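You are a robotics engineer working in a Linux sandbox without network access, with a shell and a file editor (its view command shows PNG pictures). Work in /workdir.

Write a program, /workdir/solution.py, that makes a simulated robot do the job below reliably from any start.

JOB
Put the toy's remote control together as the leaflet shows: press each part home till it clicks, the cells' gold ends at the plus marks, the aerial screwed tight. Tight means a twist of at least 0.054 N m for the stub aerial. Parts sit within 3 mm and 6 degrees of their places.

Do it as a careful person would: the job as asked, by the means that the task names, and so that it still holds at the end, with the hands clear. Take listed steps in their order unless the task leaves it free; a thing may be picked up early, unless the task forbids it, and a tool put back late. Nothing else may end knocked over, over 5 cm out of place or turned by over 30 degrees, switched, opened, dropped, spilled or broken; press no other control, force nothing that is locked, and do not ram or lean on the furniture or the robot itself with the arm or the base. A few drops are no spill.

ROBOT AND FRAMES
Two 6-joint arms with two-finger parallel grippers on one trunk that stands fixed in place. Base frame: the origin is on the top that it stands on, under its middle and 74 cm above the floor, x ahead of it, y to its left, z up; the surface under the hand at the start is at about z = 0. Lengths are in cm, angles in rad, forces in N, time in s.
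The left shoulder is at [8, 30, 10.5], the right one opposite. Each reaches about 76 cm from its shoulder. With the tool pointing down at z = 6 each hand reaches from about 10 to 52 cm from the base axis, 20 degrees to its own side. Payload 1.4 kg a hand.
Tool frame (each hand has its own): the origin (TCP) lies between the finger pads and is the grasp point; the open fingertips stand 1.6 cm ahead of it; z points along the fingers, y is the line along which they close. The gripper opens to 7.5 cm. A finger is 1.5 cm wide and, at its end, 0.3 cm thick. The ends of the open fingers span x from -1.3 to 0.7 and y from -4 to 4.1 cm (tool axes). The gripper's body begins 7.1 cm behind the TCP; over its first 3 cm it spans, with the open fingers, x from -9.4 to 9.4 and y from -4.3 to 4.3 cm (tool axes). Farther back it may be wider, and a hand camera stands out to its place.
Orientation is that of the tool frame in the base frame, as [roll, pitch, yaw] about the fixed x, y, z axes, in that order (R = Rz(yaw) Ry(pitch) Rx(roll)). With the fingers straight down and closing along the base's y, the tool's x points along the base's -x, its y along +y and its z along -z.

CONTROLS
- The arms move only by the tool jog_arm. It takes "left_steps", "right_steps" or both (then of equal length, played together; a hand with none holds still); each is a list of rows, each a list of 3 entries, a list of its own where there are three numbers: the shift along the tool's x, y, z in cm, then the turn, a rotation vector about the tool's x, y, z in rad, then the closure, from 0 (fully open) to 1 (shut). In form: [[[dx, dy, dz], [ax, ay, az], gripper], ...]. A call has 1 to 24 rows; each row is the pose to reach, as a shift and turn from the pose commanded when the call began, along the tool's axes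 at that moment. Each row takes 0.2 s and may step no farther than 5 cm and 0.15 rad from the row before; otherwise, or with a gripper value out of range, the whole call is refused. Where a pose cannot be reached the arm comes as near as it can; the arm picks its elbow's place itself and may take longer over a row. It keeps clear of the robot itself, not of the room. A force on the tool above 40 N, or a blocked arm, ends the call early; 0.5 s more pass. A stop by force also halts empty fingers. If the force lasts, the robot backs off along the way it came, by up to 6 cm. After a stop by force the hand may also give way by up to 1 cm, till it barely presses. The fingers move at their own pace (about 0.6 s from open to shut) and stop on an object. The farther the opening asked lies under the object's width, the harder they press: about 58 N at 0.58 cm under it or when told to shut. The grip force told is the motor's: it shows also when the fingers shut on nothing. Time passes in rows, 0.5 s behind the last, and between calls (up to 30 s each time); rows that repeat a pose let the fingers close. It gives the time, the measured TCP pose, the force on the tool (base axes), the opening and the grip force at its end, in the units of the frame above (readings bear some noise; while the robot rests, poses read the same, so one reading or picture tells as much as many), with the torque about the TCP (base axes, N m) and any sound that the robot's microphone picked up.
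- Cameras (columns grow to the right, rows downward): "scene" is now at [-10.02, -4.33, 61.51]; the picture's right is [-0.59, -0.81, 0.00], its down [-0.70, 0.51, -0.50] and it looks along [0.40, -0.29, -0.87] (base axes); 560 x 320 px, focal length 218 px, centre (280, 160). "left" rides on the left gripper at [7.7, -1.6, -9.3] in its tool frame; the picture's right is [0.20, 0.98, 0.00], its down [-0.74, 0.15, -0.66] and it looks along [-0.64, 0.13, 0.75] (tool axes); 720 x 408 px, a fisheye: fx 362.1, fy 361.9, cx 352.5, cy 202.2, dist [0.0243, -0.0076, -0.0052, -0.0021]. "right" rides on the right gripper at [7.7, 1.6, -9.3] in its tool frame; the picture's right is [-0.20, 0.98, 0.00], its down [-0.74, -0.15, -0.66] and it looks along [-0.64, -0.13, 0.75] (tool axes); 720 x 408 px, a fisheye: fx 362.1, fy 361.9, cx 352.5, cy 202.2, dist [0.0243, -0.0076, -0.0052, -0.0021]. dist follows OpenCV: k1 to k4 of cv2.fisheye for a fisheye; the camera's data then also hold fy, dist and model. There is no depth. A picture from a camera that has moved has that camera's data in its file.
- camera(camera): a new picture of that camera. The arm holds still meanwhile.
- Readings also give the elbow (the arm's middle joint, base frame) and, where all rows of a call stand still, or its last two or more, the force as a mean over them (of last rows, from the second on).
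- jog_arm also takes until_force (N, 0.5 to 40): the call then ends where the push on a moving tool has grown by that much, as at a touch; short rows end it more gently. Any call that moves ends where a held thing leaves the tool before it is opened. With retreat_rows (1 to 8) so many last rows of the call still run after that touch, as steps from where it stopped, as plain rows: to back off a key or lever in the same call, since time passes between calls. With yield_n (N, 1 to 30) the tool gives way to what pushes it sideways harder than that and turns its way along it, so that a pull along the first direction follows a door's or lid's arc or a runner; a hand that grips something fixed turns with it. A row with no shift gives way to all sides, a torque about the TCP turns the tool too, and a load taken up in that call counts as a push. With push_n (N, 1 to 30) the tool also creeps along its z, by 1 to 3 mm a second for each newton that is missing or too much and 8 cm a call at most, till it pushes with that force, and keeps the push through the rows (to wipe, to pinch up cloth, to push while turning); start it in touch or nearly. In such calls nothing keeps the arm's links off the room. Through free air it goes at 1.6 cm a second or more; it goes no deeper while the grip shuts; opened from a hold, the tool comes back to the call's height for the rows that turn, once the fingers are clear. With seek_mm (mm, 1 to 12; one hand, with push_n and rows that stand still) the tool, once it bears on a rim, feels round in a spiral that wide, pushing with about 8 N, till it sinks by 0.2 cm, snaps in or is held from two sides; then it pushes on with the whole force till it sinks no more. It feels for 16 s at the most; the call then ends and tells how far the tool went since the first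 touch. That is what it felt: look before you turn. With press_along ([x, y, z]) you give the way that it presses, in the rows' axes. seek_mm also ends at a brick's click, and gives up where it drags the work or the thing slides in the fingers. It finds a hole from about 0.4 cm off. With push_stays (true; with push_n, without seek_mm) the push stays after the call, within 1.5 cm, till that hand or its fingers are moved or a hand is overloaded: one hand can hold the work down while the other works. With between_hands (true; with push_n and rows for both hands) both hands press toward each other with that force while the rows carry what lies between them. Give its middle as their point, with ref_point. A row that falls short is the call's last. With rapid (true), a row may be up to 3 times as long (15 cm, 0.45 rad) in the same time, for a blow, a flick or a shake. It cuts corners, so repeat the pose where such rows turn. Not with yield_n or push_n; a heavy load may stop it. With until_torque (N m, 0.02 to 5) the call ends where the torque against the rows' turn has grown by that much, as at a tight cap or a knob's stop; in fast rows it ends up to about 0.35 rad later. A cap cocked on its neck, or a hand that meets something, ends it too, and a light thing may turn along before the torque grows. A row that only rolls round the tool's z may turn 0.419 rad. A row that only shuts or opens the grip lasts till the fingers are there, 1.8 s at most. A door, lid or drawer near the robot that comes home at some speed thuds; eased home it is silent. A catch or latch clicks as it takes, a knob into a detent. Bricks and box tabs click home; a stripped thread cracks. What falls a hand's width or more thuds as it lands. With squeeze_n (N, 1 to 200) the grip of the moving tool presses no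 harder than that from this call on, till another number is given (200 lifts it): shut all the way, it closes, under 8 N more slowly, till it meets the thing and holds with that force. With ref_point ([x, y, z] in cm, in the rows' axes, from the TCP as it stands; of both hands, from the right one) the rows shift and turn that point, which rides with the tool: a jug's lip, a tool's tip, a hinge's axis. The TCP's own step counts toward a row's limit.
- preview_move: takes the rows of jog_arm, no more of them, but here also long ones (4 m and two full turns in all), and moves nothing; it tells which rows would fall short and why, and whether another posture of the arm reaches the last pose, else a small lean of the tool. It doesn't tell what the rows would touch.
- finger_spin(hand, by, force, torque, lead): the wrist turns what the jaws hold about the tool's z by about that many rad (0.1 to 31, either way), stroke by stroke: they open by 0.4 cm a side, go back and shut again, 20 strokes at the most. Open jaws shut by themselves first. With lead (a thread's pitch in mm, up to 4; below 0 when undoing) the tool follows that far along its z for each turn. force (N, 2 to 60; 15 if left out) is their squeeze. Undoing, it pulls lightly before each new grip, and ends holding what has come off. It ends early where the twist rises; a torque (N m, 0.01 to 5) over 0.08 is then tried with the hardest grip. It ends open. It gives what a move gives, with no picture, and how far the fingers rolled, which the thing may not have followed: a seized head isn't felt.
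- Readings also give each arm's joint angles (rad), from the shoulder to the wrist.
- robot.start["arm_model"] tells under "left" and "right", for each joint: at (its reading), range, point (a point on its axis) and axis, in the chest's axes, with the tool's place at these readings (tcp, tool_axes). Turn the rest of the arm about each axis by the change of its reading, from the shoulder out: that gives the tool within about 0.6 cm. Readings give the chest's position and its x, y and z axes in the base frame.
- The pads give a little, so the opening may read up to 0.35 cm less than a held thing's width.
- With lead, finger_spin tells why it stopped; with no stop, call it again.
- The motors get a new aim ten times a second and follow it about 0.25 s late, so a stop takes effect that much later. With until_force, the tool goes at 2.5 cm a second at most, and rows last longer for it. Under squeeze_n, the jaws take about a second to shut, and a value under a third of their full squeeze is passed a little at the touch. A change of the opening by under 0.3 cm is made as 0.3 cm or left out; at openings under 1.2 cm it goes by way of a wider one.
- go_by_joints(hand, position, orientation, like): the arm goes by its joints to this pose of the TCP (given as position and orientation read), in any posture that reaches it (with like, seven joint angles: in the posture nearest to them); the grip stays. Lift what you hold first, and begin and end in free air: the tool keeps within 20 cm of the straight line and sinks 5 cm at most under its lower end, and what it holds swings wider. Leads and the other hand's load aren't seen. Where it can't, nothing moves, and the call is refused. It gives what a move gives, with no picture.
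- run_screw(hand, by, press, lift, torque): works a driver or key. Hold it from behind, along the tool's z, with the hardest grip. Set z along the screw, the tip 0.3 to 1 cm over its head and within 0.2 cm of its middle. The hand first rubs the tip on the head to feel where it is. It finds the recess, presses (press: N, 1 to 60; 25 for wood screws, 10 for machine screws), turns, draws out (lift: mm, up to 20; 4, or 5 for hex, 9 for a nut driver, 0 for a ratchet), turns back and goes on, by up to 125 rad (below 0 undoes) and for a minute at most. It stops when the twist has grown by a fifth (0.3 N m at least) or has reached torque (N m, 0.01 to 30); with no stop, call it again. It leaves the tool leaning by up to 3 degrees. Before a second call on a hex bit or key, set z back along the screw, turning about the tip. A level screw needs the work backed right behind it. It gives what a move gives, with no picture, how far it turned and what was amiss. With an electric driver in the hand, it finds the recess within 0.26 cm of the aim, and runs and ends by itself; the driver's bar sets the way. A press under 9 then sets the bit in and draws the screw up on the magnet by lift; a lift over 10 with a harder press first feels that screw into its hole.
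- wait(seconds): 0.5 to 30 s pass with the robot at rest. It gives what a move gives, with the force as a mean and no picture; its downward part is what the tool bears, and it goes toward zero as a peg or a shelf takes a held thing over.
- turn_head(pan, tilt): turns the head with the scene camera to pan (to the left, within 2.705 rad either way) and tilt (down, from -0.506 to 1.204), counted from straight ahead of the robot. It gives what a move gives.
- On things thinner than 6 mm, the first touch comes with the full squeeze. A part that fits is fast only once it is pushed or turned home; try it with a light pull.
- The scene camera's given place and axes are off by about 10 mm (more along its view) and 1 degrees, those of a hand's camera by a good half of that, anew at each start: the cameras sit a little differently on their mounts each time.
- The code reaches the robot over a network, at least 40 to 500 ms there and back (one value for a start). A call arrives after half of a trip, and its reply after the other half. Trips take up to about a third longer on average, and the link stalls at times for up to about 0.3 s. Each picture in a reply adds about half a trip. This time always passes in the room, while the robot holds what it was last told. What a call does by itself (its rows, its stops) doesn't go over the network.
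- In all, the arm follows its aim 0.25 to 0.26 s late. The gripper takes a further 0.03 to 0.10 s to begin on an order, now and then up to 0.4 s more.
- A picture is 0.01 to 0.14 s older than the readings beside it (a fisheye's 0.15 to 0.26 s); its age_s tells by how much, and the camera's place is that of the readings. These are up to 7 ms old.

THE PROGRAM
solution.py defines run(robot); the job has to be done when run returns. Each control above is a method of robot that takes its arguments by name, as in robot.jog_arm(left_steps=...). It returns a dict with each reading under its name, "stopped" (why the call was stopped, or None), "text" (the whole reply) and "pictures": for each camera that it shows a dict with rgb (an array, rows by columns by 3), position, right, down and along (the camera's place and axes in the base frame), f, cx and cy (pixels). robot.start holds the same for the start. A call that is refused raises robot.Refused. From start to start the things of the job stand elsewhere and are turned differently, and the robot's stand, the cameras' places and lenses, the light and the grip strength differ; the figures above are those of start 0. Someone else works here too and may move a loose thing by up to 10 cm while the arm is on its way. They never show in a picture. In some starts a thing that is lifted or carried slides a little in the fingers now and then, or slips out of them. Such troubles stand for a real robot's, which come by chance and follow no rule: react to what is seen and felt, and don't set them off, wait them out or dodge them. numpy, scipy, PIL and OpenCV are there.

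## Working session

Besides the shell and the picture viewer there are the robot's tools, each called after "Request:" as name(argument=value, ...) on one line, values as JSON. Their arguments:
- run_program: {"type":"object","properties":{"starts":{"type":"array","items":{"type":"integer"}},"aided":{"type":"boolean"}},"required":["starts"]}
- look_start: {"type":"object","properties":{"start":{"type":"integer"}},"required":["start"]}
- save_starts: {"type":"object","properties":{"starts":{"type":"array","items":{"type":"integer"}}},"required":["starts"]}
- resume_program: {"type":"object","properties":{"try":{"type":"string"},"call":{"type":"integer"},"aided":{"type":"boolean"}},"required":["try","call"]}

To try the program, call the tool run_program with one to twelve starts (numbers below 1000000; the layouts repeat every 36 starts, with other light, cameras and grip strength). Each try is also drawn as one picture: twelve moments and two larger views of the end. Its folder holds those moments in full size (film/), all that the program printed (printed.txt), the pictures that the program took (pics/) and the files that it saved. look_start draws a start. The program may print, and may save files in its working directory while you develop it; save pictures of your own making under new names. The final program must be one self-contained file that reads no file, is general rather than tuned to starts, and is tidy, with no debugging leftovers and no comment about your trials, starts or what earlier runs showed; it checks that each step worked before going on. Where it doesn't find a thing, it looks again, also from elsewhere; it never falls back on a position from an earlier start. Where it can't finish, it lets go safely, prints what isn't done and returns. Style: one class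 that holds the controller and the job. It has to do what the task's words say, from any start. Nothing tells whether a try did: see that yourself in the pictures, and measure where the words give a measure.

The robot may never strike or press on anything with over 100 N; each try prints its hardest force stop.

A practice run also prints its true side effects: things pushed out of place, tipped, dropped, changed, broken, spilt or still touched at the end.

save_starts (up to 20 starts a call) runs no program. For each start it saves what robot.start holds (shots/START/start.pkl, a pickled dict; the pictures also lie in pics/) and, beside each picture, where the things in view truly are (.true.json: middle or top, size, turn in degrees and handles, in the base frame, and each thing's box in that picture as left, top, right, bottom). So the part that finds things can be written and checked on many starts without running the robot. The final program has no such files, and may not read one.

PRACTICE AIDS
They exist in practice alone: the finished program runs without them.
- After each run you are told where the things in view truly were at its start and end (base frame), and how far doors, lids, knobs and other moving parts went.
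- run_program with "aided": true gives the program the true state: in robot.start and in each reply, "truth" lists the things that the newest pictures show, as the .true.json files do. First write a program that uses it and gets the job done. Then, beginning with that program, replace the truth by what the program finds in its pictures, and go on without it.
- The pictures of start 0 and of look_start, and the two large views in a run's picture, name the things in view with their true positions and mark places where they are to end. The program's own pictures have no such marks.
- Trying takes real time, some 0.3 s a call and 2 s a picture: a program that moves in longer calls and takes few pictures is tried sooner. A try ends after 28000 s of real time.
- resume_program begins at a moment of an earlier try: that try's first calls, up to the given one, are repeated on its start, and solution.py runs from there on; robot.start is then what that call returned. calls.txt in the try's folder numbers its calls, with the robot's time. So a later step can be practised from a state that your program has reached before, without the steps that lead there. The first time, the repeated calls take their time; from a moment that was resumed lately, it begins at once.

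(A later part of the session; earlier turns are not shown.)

View /workdir/pics/m.png

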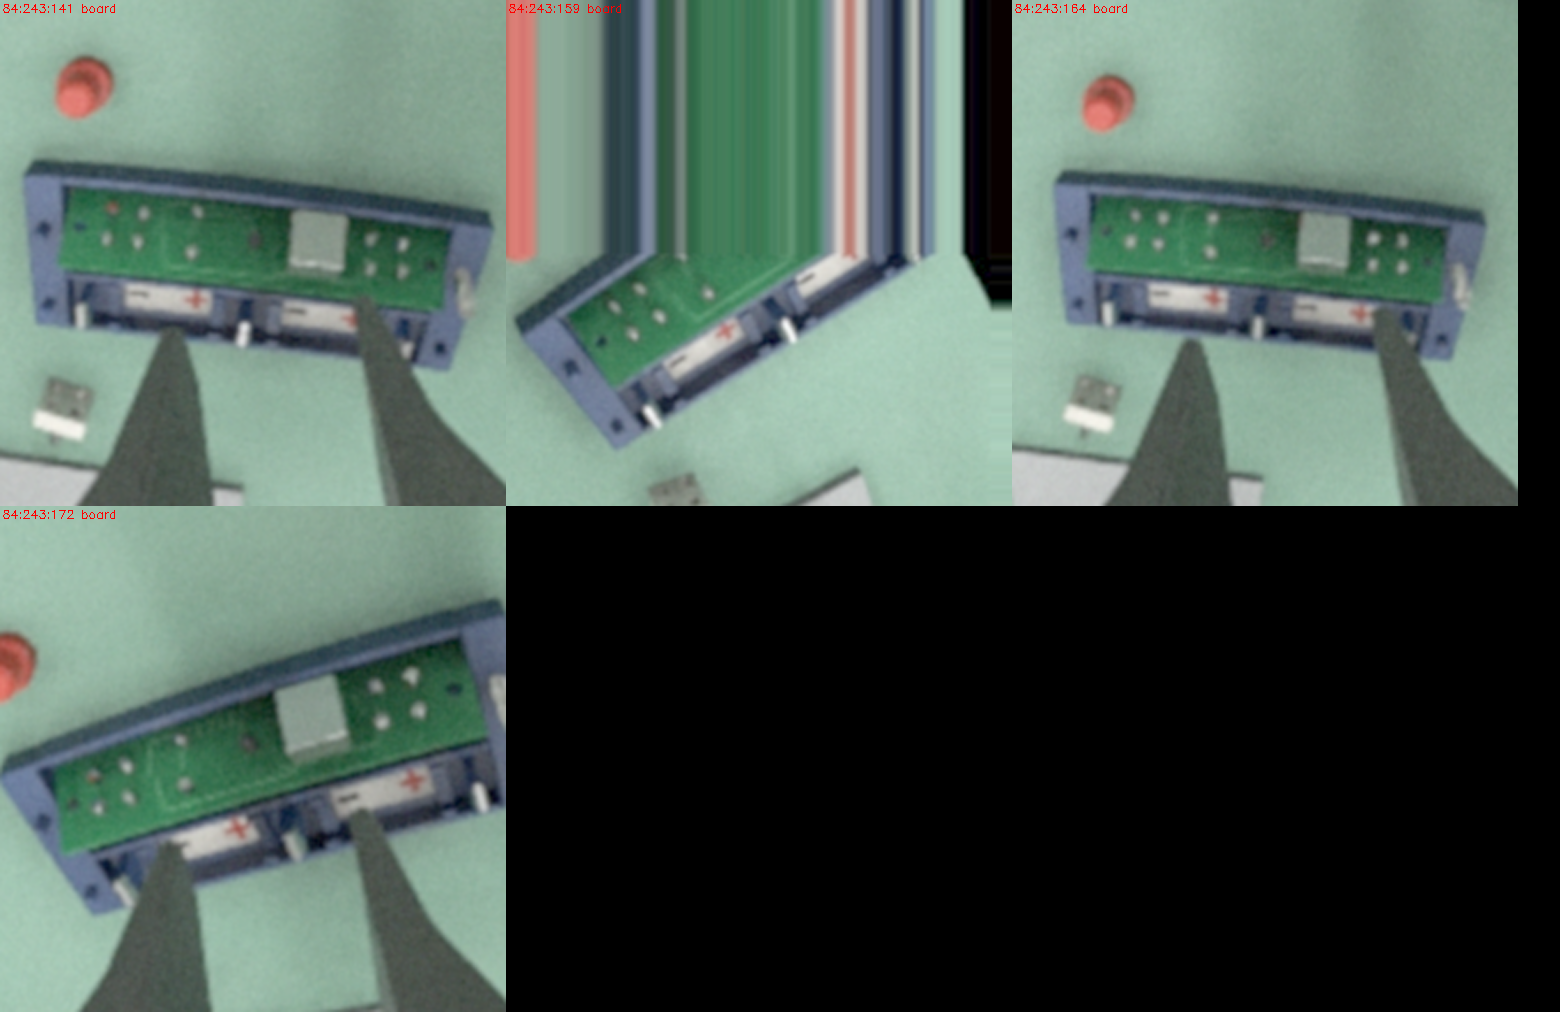

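```bash
cd /workdir && ls && wc -l src/*.py && cat final.sh && cat mk.sh
```

```text
clean_061.py
dev
final.sh
mk.sh
pics
runs
shots
solution.py
src
src_042
src_045
src_047
src_048
src_061
src_072
src_078
src_081
start0
   229 src/a_geom.py
   233 src/b_parts.py
   237 src/c_vision.py
   208 src/d_arm.py
   263 src/e_motion.py
   326 src/f_look.py
   141 src/g_plan.py
   442 src/h_handle.py
   162 src/i_find.py
   275 src/j_job.py
  2516 total
#!/bin/sh
# builds the clean solution.py from src
cd /workdir
cat src/[a-y]_*.py | grep -v '^ *self\.trace(' | python -c "
import sys,re
s=sys.stdin.read()
s=s.replace('except RuntimeError as trouble:\n                self.free_hands()','except RuntimeError:\n                self.free_hands()')
s=re.sub(r'\n{4,}','\n\n\n',s)
assert 'trace' not in s
open('solution.py','w').write(s)"
python -c "import ast;ast.parse(open('solution.py').read())"
awk 'length>120' solution.py | wc -l; wc -l solution.py
#!/bin/sh
cd /workdir; cat src/[a-y]_*.py dev/devcls.py "$1" > solution.py; shift
[ -n "$1" ] && python -c "import base64,zlib,sys;print('\nSTATE =',[base64.b64encode(zlib.compress(open(f,'rb').read())) for f in sys.argv[1:]])" "$@" >> solution.py
python -c "import ast;ast.parse(open('solution.py').read())"
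```

```bash
cd /workdir && cp -r src src_084 && ./final.sh && python dev/lint.py; cat src/a_geom.py src/b_parts.py
```

```text
0
2502 solution.py
unused def run
unused def __init__
unused in steps {'self'}
unused in beyond {'self'}
unused in has_moved {'self'}
unused in viewpoints {'self'}
unused in off_by {'self'}
unused in tumble {'self'}
kw once borderMode
kw once return_indices
kw once sigmaY
kw once borderType
kw once invalid
kw once squeeze_n
kw once push_n
kw once press_along
kw once indices
kw once return_predecessors
kw once seconds
"""Assembles the toy's remote control with two arms and their cameras.

Lengths are in cm and angles in rad. Poses are 4 x 4 matrices. Every part has a
solid model whose edges are fitted to the hand cameras' pictures; the part in the
fingers is steered to its seat by what one picture shows of both.
"""
from types import SimpleNamespace as Rec

import cv2
import numpy as np
from scipy.ndimage import distance_transform_edt
from scipy.sparse.csgraph import dijkstra
from scipy.spatial import ConvexHull
from scipy.spatial.transform import Rotation

PI = np.pi
EX, EY, EZ = np.eye(3)
DOWN = np.diag([-1.0, 1.0, -1.0])


# ---------------------------------------------------------------- rigid motions

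def unit(v):
    v = np.asarray(v, float)
    return v / (np.linalg.norm(v, axis=-1, keepdims=True) + 1e-12)


def wrap(angle, period=2 * PI):
    return (angle + period / 2) % period - period / 2


def rotation(vector):
    return cv2.Rodrigues(np.asarray(vector, float))[0]


def rotvec(matrix):
    return Rotation.from_matrix(matrix).as_rotvec()


def pose(position=(0, 0, 0), turn=None):
    T = np.eye(4)
    T[:3, 3] = position
    if turn is not None:
        T[:3, :3] = turn if np.ndim(turn) == 2 else rotation(turn)
    return T


def flat(x, y, z=0.0, yaw=0.0):
    return pose((x, y, z), yaw * EZ)


def inverse(T):
    return pose(-T[:3, :3].T @ T[:3, 3], T[:3, :3].T)


def carry(T, points):
    return np.asarray(points, float) @ T[:3, :3].T + T[:3, 3]


def nudge(T, twist):
    """T shifted and turned along its own axes."""
    return T @ pose(twist[:3], twist[3:])


def offset(A, B):
    """The twist that nudges A onto B."""
    D = inverse(A) @ B
    return np.r_[D[:3, 3], rotvec(D[:3, :3])]


def yaw_of(T):
    return np.arctan2(T[1, 0], T[0, 0])


def shifted(T, shift):
    return pose(shift) @ T


def withdrawn(tools, distance, back=False):
    """Tool poses lifted by that much, or drawn back along the fingers."""
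    return tools @ pose(-distance * EZ) if back else shifted(tools, distance * EZ)


def outline(T, half):
    """The corners of a rectangle about T, seen from above."""
    corners = np.array([[1, 1, 0], [-1, 1, 0], [-1, -1, 0], [1, -1, 0]]) * [half[0], half[1], 0]
    return carry(T, corners)[:, :2]


# ---------------------------------------------------------------- solid models

def loft(low, high, tag, curved=False):
    """The convex solid between two polygons that have as many corners."""
    low, high = np.asarray(low, float), np.asarray(high, float)
    corners = np.vstack([low, high])
    centre = corners.mean(0)
    low_next, high_next = np.roll(low, -1, 0), np.roll(high, -1, 0)
    caps = [np.cross(ring, np.roll(ring, -1, 0)).sum(0) for ring in (low, high)]
    normals = unit(np.vstack([np.cross(high_next - low, high - low_next)] + caps))
    anchors = np.vstack([(low + high + low_next + high_next) / 4, low.mean(0), high.mean(0)])
    normals *= np.sign(((anchors - centre) * normals).sum(1))[:, None]
    return Rec(low=low, high=high, low_next=low_next, high_next=high_next, tag=tag, curved=curved,
               normals=normals, reach=(normals * anchors).sum(1), centre=centre,
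               radius=np.linalg.norm(corners - centre, axis=1).max())


def prism(polygon, z0, z1, tag):
    return loft([(x, y, z0) for x, y in polygon], [(x, y, z1) for x, y in polygon], tag)


def block(x, y, length, width, z0, z1, tag):
    return prism(outline(flat(x, y), (length / 2, width / 2)), z0, z1, tag)


def rod(x, y, radius, z0, z1, tag, top=None):
    count = 32 if radius > 0.4 else 14
    angles = np.arange(count) * 2 * PI / count
    ring = np.c_[np.cos(angles), np.sin(angles), np.zeros(count)] * (1 + (PI / count) ** 2 / 3)
    return loft(ring * radius + (x, y, z0), ring * (top or radius) + (x, y, z1), tag, True)


def moved(T, solids):
    return [loft(carry(T, s.low), carry(T, s.high), s.tag, s.curved) for s in solids]


def corners_of(solids):
    return np.vstack([ring for s in solids for ring in (s.low, s.high)])


def bounds(solids):
    return corners_of(solids).min(0), corners_of(solids).max(0)


def cast(scene, rays):
    """Depth, surface tag, normal and body number at the first hit of each camera ray."""
    depth = np.full(len(rays), np.inf)
    tags = np.full(len(rays), TABLE)
    normals = np.zeros((len(rays), 3))
    bodies = np.full(len(rays), -1)
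    for number, (solids, T) in enumerate(scene):
        eye = inverse(T)[:3, 3]
        local = rays @ T[:3, :3]
        for s in solids:
            towards = s.centre - eye
            near = np.flatnonzero(local @ towards > np.sqrt(max(towards @ towards - s.radius ** 2, 0)))
            if not len(near):
                continue
            slope = local[near] @ s.normals.T
            t = (s.reach - s.normals @ eye) / np.where(slope == 0, 1e-12, slope)
            entering = np.where(slope < 0, t, -np.inf)
            t_in = entering.max(1)
            hit = (t_in < np.where(slope >= 0, t, np.inf).min(1)) & (t_in > 0) & (t_in < depth[near] - 1e-4)
            near = near[hit]
            depth[near], tags[near], bodies[near] = t_in[hit], s.tag, number
            normals[near] = s.normals[entering[hit].argmax(1)] @ T[:3, :3].T
    return depth, tags, normals, bodies


def edge_points(solids, eye, spacing):
    """Points, with their directions, on the edges of the solids that face the eye."""
    starts, ends = [], []
    for s in solids:
        front = s.normals @ eye > s.reach
        side, before = front[:-2], np.roll(front[:-2], 1)
        upright = side ^ before if s.curved else side | before
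        for a, b, keep in ((s.low, s.low_next, side | front[-2]), (s.high, s.high_next, side | front[-1]),
                           (s.low, s.high, upright)):
            starts.append(a[keep])
            ends.append(b[keep])
    starts, spans = np.vstack(starts), np.vstack(ends) - np.vstack(starts)
    lengths = np.linalg.norm(spans, axis=1)
    total = np.r_[0, np.cumsum(lengths)]
    along = np.arange(spacing / 2, total[-1], spacing)
    edge = np.searchsorted(total, along, side="right") - 1
    share = (along - total[edge]) / lengths[edge]
    return starts[edge] + share[:, None] * spans[edge], unit(spans[edge])


# ---------------------------------------------------------------- cameras

def project(lens, points):
    """Pixels of points given in the camera's frame."""
    radius = np.hypot(points[..., 0], points[..., 1]) + 1e-12
    if lens.dist is None:
        scale = 1 / np.maximum(points[..., 2], 1e-3)
    else:
        angle = np.arctan2(radius, points[..., 2])
        scale = angle * np.polyval(np.r_[lens.dist[::-1], 1], np.minimum(angle, 1.25) ** 2) / radius
    return points[..., :2] * scale[..., None] * lens.focal + lens.centre


def rays_of(lens, pixels):
    xy = (np.asarray(pixels, float) - lens.centre) / lens.focal
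    if lens.dist is None:
        return unit(np.concatenate([xy, np.ones_like(xy[..., :1])], -1))
    radius = np.linalg.norm(xy, axis=-1, keepdims=True)
    angle = radius
    for _ in range(6):
        angle = radius / np.polyval(np.r_[lens.dist[::-1], 1], np.minimum(angle, 1.25) ** 2)
    return np.concatenate([unit(xy) * np.sin(angle), np.cos(angle)], -1)


def on_plane(lens, camera, pixels, height=0.0):
    """Where the rays through the pixels meet a level plane."""
    rays = rays_of(lens, pixels) @ camera[:3, :3].T
    return camera[:3, 3] + rays * ((height - camera[2, 3]) / np.minimum(rays[..., 2:], -1e-3))


def in_frame(lens, pixels, margin=2):
    return ((pixels >= margin) & (pixels <= lens.size - 1 - margin)).all(-1)


def lens_of(picture):
    dist = np.array(picture["dist"], float) if picture.get("dist") is not None else None
    return Rec(focal=np.array([picture["f"], picture.get("fy") or picture["f"]], float), dist=dist,
               centre=np.array([picture["cx"], picture["cy"]], float), size=np.array(picture["rgb"].shape[1::-1]))


def camera_of(picture):
    axes = np.array([picture["right"], picture["down"], picture["along"]], float).T
    return pose(picture["position"], Rotation.from_matrix(axes).as_matrix())


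def sample(image, pixels):
    pixels = np.asarray(pixels, np.float32)
    grid = pixels.reshape(-1, pixels.shape[-2], 2)
    found = cv2.remap(image, grid, None, cv2.INTER_LINEAR, borderMode=cv2.BORDER_REPLICATE)
    return found.reshape(pixels.shape[:-1] + image.shape[2:])



# ---------------------------------------------------------------- the parts

TABLE, NAVY, PALE, DARK, RED, ORANGE, SKY, GREEN, GOLD, STEEL = range(10)

# Each colour against the table's: brightness, red over green, blue over green (as logs), spread of the hue.
TONES = [(TABLE, 0.05, 0.0, 0.0, 0.05), (TABLE, -0.3, 0.0, 0.0, 0.05), (TABLE, -0.65, -0.03, -0.02, 0.05),
         (NAVY, -0.6, 0.1, 0.54, 0.1), (NAVY, -1.0, -0.02, 0.48, 0.11), (NAVY, -1.55, -0.03, 0.62, 0.15),
         (PALE, 0.4, 0.33, 0.12, 0.07), (PALE, 0.0, 0.29, 0.1, 0.07), (PALE, -0.3, 0.26, 0.08, 0.06),
         (DARK, -0.85, 0.3, 0.13, 0.08), (DARK, -1.3, 0.17, 0.07, 0.1), (DARK, -1.9, 0.3, 0.0, 0.16),
         (RED, -0.55, 1.45, 0.0, 0.2), (RED, -0.9, 1.2, 0.02, 0.18),
         (ORANGE, -0.2, 0.96, -0.59, 0.15), (ORANGE, -0.8, 0.79, -0.46, 0.15), (ORANGE, -1.3, 0.8, -0.4, 0.15),
         (SKY, -0.13, -0.45, 0.49, 0.14), (SKY, -0.7, -0.6, 0.42, 0.14),
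         (GREEN, -0.62, -0.6, -0.33, 0.1), (GREEN, -1.1, -0.62, -0.32, 0.1),
         (GREEN, -0.62, -0.27, -0.17, 0.07), (GREEN, -1.0, -0.33, -0.2, 0.07),
         (GOLD, -0.25, 0.47, -0.9, 0.2), (GOLD, -0.7, 0.25, -0.8, 0.2), (GOLD, 0.2, 0.45, -0.5, 0.12)]

BOARD_ROW, CELL_ROW, STUD = 1.15, -1.905, 6.86
RIM, CELL_RADIUS, CELL_TILT, REST_TOP = 1.15, 0.69, 0.15, 0.6
TIP, TIP_X, GIVE = 1.6, 0.16, 0.027


def disc(x, y, radius, z, tag=DARK):
    return rod(x, y, radius, z, z + 0.005, tag)


def case_solids():
    solids = [block(0, 0, 14.9, 6.1, 0, 0.25, NAVY), block(0, -0.74, 14, 0.24, 0, RIM, NAVY),
              rod(0, BOARD_ROW, 0.29, 0.25, 1.17, NAVY), rod(STUD, BOARD_ROW, 0.19, RIM, 3.38, PALE),
              rod(-STUD, BOARD_ROW, 0.2, RIM, 1.62, NAVY)]
    for side in (1, -1):
        solids += [block(side * 6.865, 0, 1.27, 6.2, 0, RIM, NAVY), block(0, side * 2.982, 12.46, 0.236, 0, RIM, NAVY),
                   rod(side * 5.62, BOARD_ROW, 0.4, 0.25, 1.17, NAVY),
                   rod(side * 5.62, BOARD_ROW, 0.18, 1.17, 1.7, NAVY),
                   rod(side * STUD, CELL_ROW, 0.2, RIM, 1.62, NAVY),
                   block(side * 2.81, CELL_ROW, 3.04, 1.24, 0.25, 0.26, PALE)]
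        for x in (1.0, 4.62):
            solids.append(block(side * x, CELL_ROW, 0.42, 2.0, 0.25, 0.63, NAVY))
            solids += [block(side * x, CELL_ROW + y, 0.42, 0.25, 0.25, RIM, NAVY) for y in (0.875, -0.875)]
    for x in (-5.61, 0, 5.61):
        tab = block(x, CELL_ROW, 0.54, 1.0, 0.25, 1.58, NAVY)
        solids += [tab, loft(tab.high, block(x, CELL_ROW, 0.08, 1.0, 0, 1.74, PALE).high, PALE)]
    return solids


def board_solids():
    """The sides of the can and of the pins mirror the board, so only their tops show pale."""
    solids = [block(0, 0, 12.2, 2.9, 0, 0.16, GREEN), block(1.9, 0, 1.62, 1.79, 0.16, 1.07, GREEN),
              block(1.9, 0, 1.62, 1.79, 1.07, 1.08, PALE), rod(0, 0, 0.2, 0.16, 0.63, DARK)]
    for side in (1, -1):
        pins = [(-1.9, side * 0.7)] + [(side * 4.1 + x, y) for x in (0.5, -0.5) for y in (0.5, -0.5)]
        solids += [disc(side * 5.6, 0, 0.19, 0.16)] + [disc(x, y, 0.125, 0.7, PALE) for x, y in pins]
    return solids


def switch_solids(upper_face):
    """Bare metal looks pale or dark as the light falls; only a face that is turned up is always pale."""
    return [upper_face, block(0, 0, 2, 2, 0, 0.9, STEEL), rod(0, 0, 0.51, 0.9, 1.21, DARK, 0.23),
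            rod(0, 0, 0.2, 1.21, 2.66, STEEL)]


def face_solids():
    solids = [block(0, 0, 15, 3.8, 0, 1.44, ORANGE), disc(6.83, 0, 0.27, 1.44)]
    solids += [disc(x, 0, 0.62, 1.44) for x in (-4.1, 0, 4.1)]
    for side in (1, -1):
        arrow = side * np.array([(1.51, 0), (1.02, 0.26), (1.02, -0.26)])
        solids += [prism(arrow + (4.1, 0), 1.44, 1.445, DARK), prism(arrow[:, ::-1] - (4.1, 0), 1.44, 1.445, DARK)]
    return solids


def aerial_solids():
    return [rod(0, 0, 0.666, 0, 1.34, DARK), rod(0, 0, 0.666, 1.34, 1.89, DARK, 0.35),
            rod(0, 0, 0.317, 1.89, 6.48, DARK, 0.228), rod(0, 0, 0.224, 6.48, 6.58, RED, 0.324),
            rod(0, 0, 0.324, 6.58, 6.95, RED), rod(0, 0, 0.324, 6.95, 7.2, RED, 0.18)]


def cell_solids():
    return moved(pose(turn=PI / 2 * EY), [rod(0, 0, 0.68, -2.5, 0.86, GREEN), rod(0, 0, 0.695, 0.86, 2.5, GOLD)])


def finger_solids(opening):
    """Both fingers in the tool's frame; each ring is z, the far x, the inner y and the outer y."""
    rings = [(1.44, -0.4, -0.02, 0.275), (-1.21, -2.87, 0.08, 0.74), (-6.16, -6.7, 0.39, 2.8)]
    solids = []
    for side in (1, -1):
        loops = [[(x, side * (opening / 2 + y), z)
                  for x, y in ((0.72, inner), (0.72, outer), (far, outer), (far, inner))]
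                 for z, far, inner, outer in rings]
        solids += [loft(a, b, DARK) for a, b in zip(loops, loops[1:])]
    return solids


def kind(solids, colours, period=2 * PI, stand=0.0):
    """A kind of part: it looks the same after a turn by period (0: any), and stand is its z when on the table."""
    low, high = bounds(solids)
    return Rec(solids=solids, colours=colours, period=period, stand=stand, low=low, high=high, middle=(low + high) / 2,
               lift=max(4.5, high[2] + 1), frame=np.eye(4))


KINDS = {
    "case": kind(case_solids(), [NAVY, ORANGE]),
    "rest": kind([block(0, 0, 16, 12.4, REST_TOP - 0.02, REST_TOP, PALE)], [PALE], PI),
    "board": kind(board_solids(), [GREEN]),
    "switch": kind(switch_solids(block(0, 0, 2, 2, 0.9, 0.902, PALE)), [PALE], PI / 2),
    "button": kind([rod(0, 0, 0.815, 0, 0.54, RED), rod(0, 0, 0.58, 0.54, 1.58, RED),
                    rod(0, 0, 0.58, 1.58, 1.8, RED, 0.46)], [RED], 0),
    "module": kind([block(0, 0, 1.3, 2.6, 0, 0.87, SKY)], [SKY], PI),
    "face cover": kind(face_solids(), [ORANGE]),
    "knob": kind([rod(0, 0, 0.75, 0, 0.97, DARK), rod(0, 0, 0.75, 0.97, 1.17, STEEL, 0.61)], [DARK], 0),
    "aerial": kind(aerial_solids(), [DARK], 0),
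    "cell": kind(cell_solids(), [GREEN, GOLD], stand=CELL_RADIUS),
    "battery cover": kind([block(0, 0, 15, 2.35, 0, 1.19, NAVY)], [NAVY], PI),
}
KINDS["case"].high[2] = 1.75
SURE, LEVEL = 1.05, 0.05
LARGE = ["case", "rest", "face cover", "battery cover"]
SMALL = ["board", "aerial", "module", "button"] + 2 * ["cell", "lying switch", "knob"]


def new_thing(name):
    """A thing with its pose in the base frame, in_tool while a hand holds it and seated once it is put in the case.

    It is fast when it is known to sit home. One that has tumbled may lie in any way; if it has been handled, even
    astray, on top of something else. Sightings of one group show it at one and the same spot, and trust rates the best
    of these.
    """
    return Rec(name=name, kind=KINDS[name], pose=None, trust=0.0, group=None, holder=None, in_tool=None, anchor=None,
               place=None, seated=None, fast=False, handled=False, tumbled=False, astray=False, pushes=0)


def upright(name):
    return name.replace("lying ", "").replace("propped ", "").replace("upturned ", "")


def reshape(thing, name, astray=False):
    thing.name, thing.kind, thing.astray = name, KINDS[name], astray


def grasp(x, tip, yaw, pitch=0.0):
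    """The tool in a part's frame, with its fingertips at that x and height; at yaw 0 it closes along the part's y."""
    turn = rotation(yaw * EZ) @ rotation(pitch * EY) @ DOWN
    return pose((x, 0, tip + 0.45 * abs(np.sin(pitch))), turn) @ pose((-0.05, 0, -TIP))


def poke(yaw, pitch):
    """The tool with the lowest part of its fingertips at the origin."""
    return pose(turn=rotation(yaw * EZ) @ rotation(pitch * EY) @ DOWN) @ pose((0.5 * np.sign(pitch) - TIP_X, 0, -TIP))


def grasps(width, spots, tip, yaws=(0, PI), pitches=(0, -0.2, 0.2, -0.4, 0.4, -0.6, 0.6), ground=0.0, spare=1.6):
    """Ways to hold a part; spots are x and cost, ground is the height of what lies under the open fingertips."""
    return [Rec(tool=grasp(x, tip, yaw, pitch), width=width, cost=cost + 3 * abs(pitch), ground=ground, spare=spare,
                feels=True) for x, cost in spots for yaw in yaws for pitch in pitches]


def slanted(hold, slant, opening):
    """A hold leant sideways, so that one fingertip stands that much higher than the other."""
    tips = pose(carry(hold.tool, (0.05, 0, TIP)))
    lift = max(0, hold.ground + 0.05 + 0.6 * abs(slant) - tips[2, 3])
    lean = pose(turn=slant / opening * np.cross(EZ, hold.tool[:3, 1]))
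    return shifted(tips @ lean @ inverse(tips) @ hold.tool, lift * EZ)


ROUND = np.arange(12) * PI / 6
GRASPS = {
    "case": grasps(6.2, [(0, 0), (2.5, 0.5), (-2.5, 0.5)], 0.3),
    "board": grasps(1.79, [(1.9, 0)], 0.4, ground=0.16, spare=0.75),
    "switch": grasps(2.0, [(0, 0)], 0.28, ROUND[::3]),
    "button": grasps(1.16, [(0, 0)], 0.9, ROUND),
    "module": grasps(2.6, [(0, 0)], 0.28),
    "face cover": grasps(3.8, [(0, 0)], 0.7),
    "knob": grasps(1.5, [(0, 0)], 0.3, ROUND),
    "aerial": grasps(1.36, [(0, 0)], 0.5, ROUND, (0,)),
    "cell": grasps(1.38, [(0, 0), (1.2, 0.8), (-1.2, 0.8)], -0.25, ground=-CELL_RADIUS),
    "battery cover": grasps(2.35, [(-3, 0)], 0.8, (0,)) + grasps(2.35, [(3, 0)], 0.8, (PI,)),
}


def add_lying(name, roll, spot, width, tip, foot, leans, solids=None):
    """Adds the kind and the holds of a part that has rolled over about its x, onto its side, its tip or its head.

    It is held at the height spot of its own, with the fingertips that high over the table. Set down on an edge at one
    of the leans, it falls upright, or from its head onto its side.
    """
    solids, rolled = solids or KINDS[upright(name)].solids, pose(turn=roll * EX)
    low, high = bounds(moved(rolled, solids))
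    lying = shifted(rolled, (0, -(low[1] + high[1]) / 2, -low[2]))
    form = KINDS[name] = kind(moved(lying, solids), KINDS[upright(name)].colours)
    form.frame, form.fallen = lying, "lying " * (roll == PI) + upright(name)
    tipped = [pose(-foot * EY, lean * EX) @ pose(foot * EY) for lean in leans]
    form.tipped = [shifted(T, -bounds(moved(T, solids))[0][2] * EZ) @ inverse(lying) for T in tipped]
    across = flat(0, carry(lying, spot * EZ)[1], 0, -PI / 2)
    GRASPS[name] = [Rec(tool=across @ grasp(0, tip, yaw, lean * np.cos(yaw)), width=width, ground=0.0,
                        cost=abs(lean - 0.6) / 2 + 9 * (lean > 0.6) * (lean - 0.6), spare=1.6, feels=tip < 0.4)
                    for yaw in (0, PI) for lean in (0.7, 0.6, 0.5, 0.4, 0.2, 0, -0.2, -0.4, -0.6)]


SWITCH_ON_SIDE = switch_solids(block(0, 1.001, 2, 0.002, 0, 0.9, PALE))
add_lying("lying switch", PI / 2, 0.5, 2.0, 0.4, 1.0, (0.37, 0.55), SWITCH_ON_SIDE)
add_lying("propped switch", PI / 2 + 0.43, 0.5, 2.0, 0.4, 1.0, (0.37, 0.55), SWITCH_ON_SIDE)
add_lying("lying knob", PI / 2, 0.55, 1.5, 0.25, 0.75, (0.37, 0.55))
add_lying("upturned knob", PI, 0.55, 1.5, 0.25, 0.75, (1.88,))
add_lying("lying button", PI / 2 + 0.22, 1.2, 1.16, 0.15, 0.815, (0.37, 0.55))
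add_lying("lying aerial", PI / 2 + 0.06, 4.6, 0.53, 0.05, 0.666, (0.04,))
KINDS["upturned knob"].period = 0
OTHER_END_UP = {"knob": "upturned knob", "upturned knob": "knob"}

PUSHES = (8, 12, 17, 22, 27, 31)
GRIP, THREAD, TIGHT = 55, 8 * PI, 0.054


def place(name, x, y, z, rim, entered, spot=None, gap=0.0, pushes=PUSHES, free=False, tilt=0.0):
    """A part's place in the case.

    Beside its pins it comes to rest rim above it; below entered it is on them. It takes the pushes while it is held.
    Once it is let go, fingertips that are gap apart press it at spot; a part with no such spot does not click. Unless
    it is free, the fingers close across the case, leaning by tilt.
    """
    return Rec(name=name, pose=flat(x, y, z), rim=rim, entered=entered, pushes=pushes, free=free, tilt=tilt, gap=gap,
               spot=None if spot is None else np.add((x, y, z), spot))


PLACES = [place("board", 0, BOARD_ROW, 1.2, 0.57, 0.35, (1.9, 0, 1.08)),
          *[place("switch", x, BOARD_ROW, 1.36, 0.54, 0.33, (0, 0, 0.9), 1.3) for x in (4.1, -4.1)],
          place("button", 0, BOARD_ROW, 1.36, 0.5, 0.25, pushes=(8,)),
          place("module", -1.9, BOARD_ROW, 1.36, 0.54, 0.33, (0, 0, 0.87), 1.3),
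          place("face cover", 0, 1.18, 1.2, 2.2, 0.35, (-1.7, 0, 1.44), 1.3),
          *[place("knob", x, BOARD_ROW, 3.26, 0.8, 0.45, (0, 0, 1.17), free=True) for x in (4.1, -4.1)],
          place("aerial", STUD, BOARD_ROW, 3.0, 0.4, 0.2, pushes=(8,), free=True),
          *[place("cell", x, CELL_ROW, 1.36, 1.0, 0.78, (0, 0, 0.6), 0.7, (), tilt=CELL_TILT)
            for x in (2.81, -2.81)],
          place("battery cover", 0, -1.92, 1.2, 0.7, None, (0, 0, 1.19), pushes=())]
```

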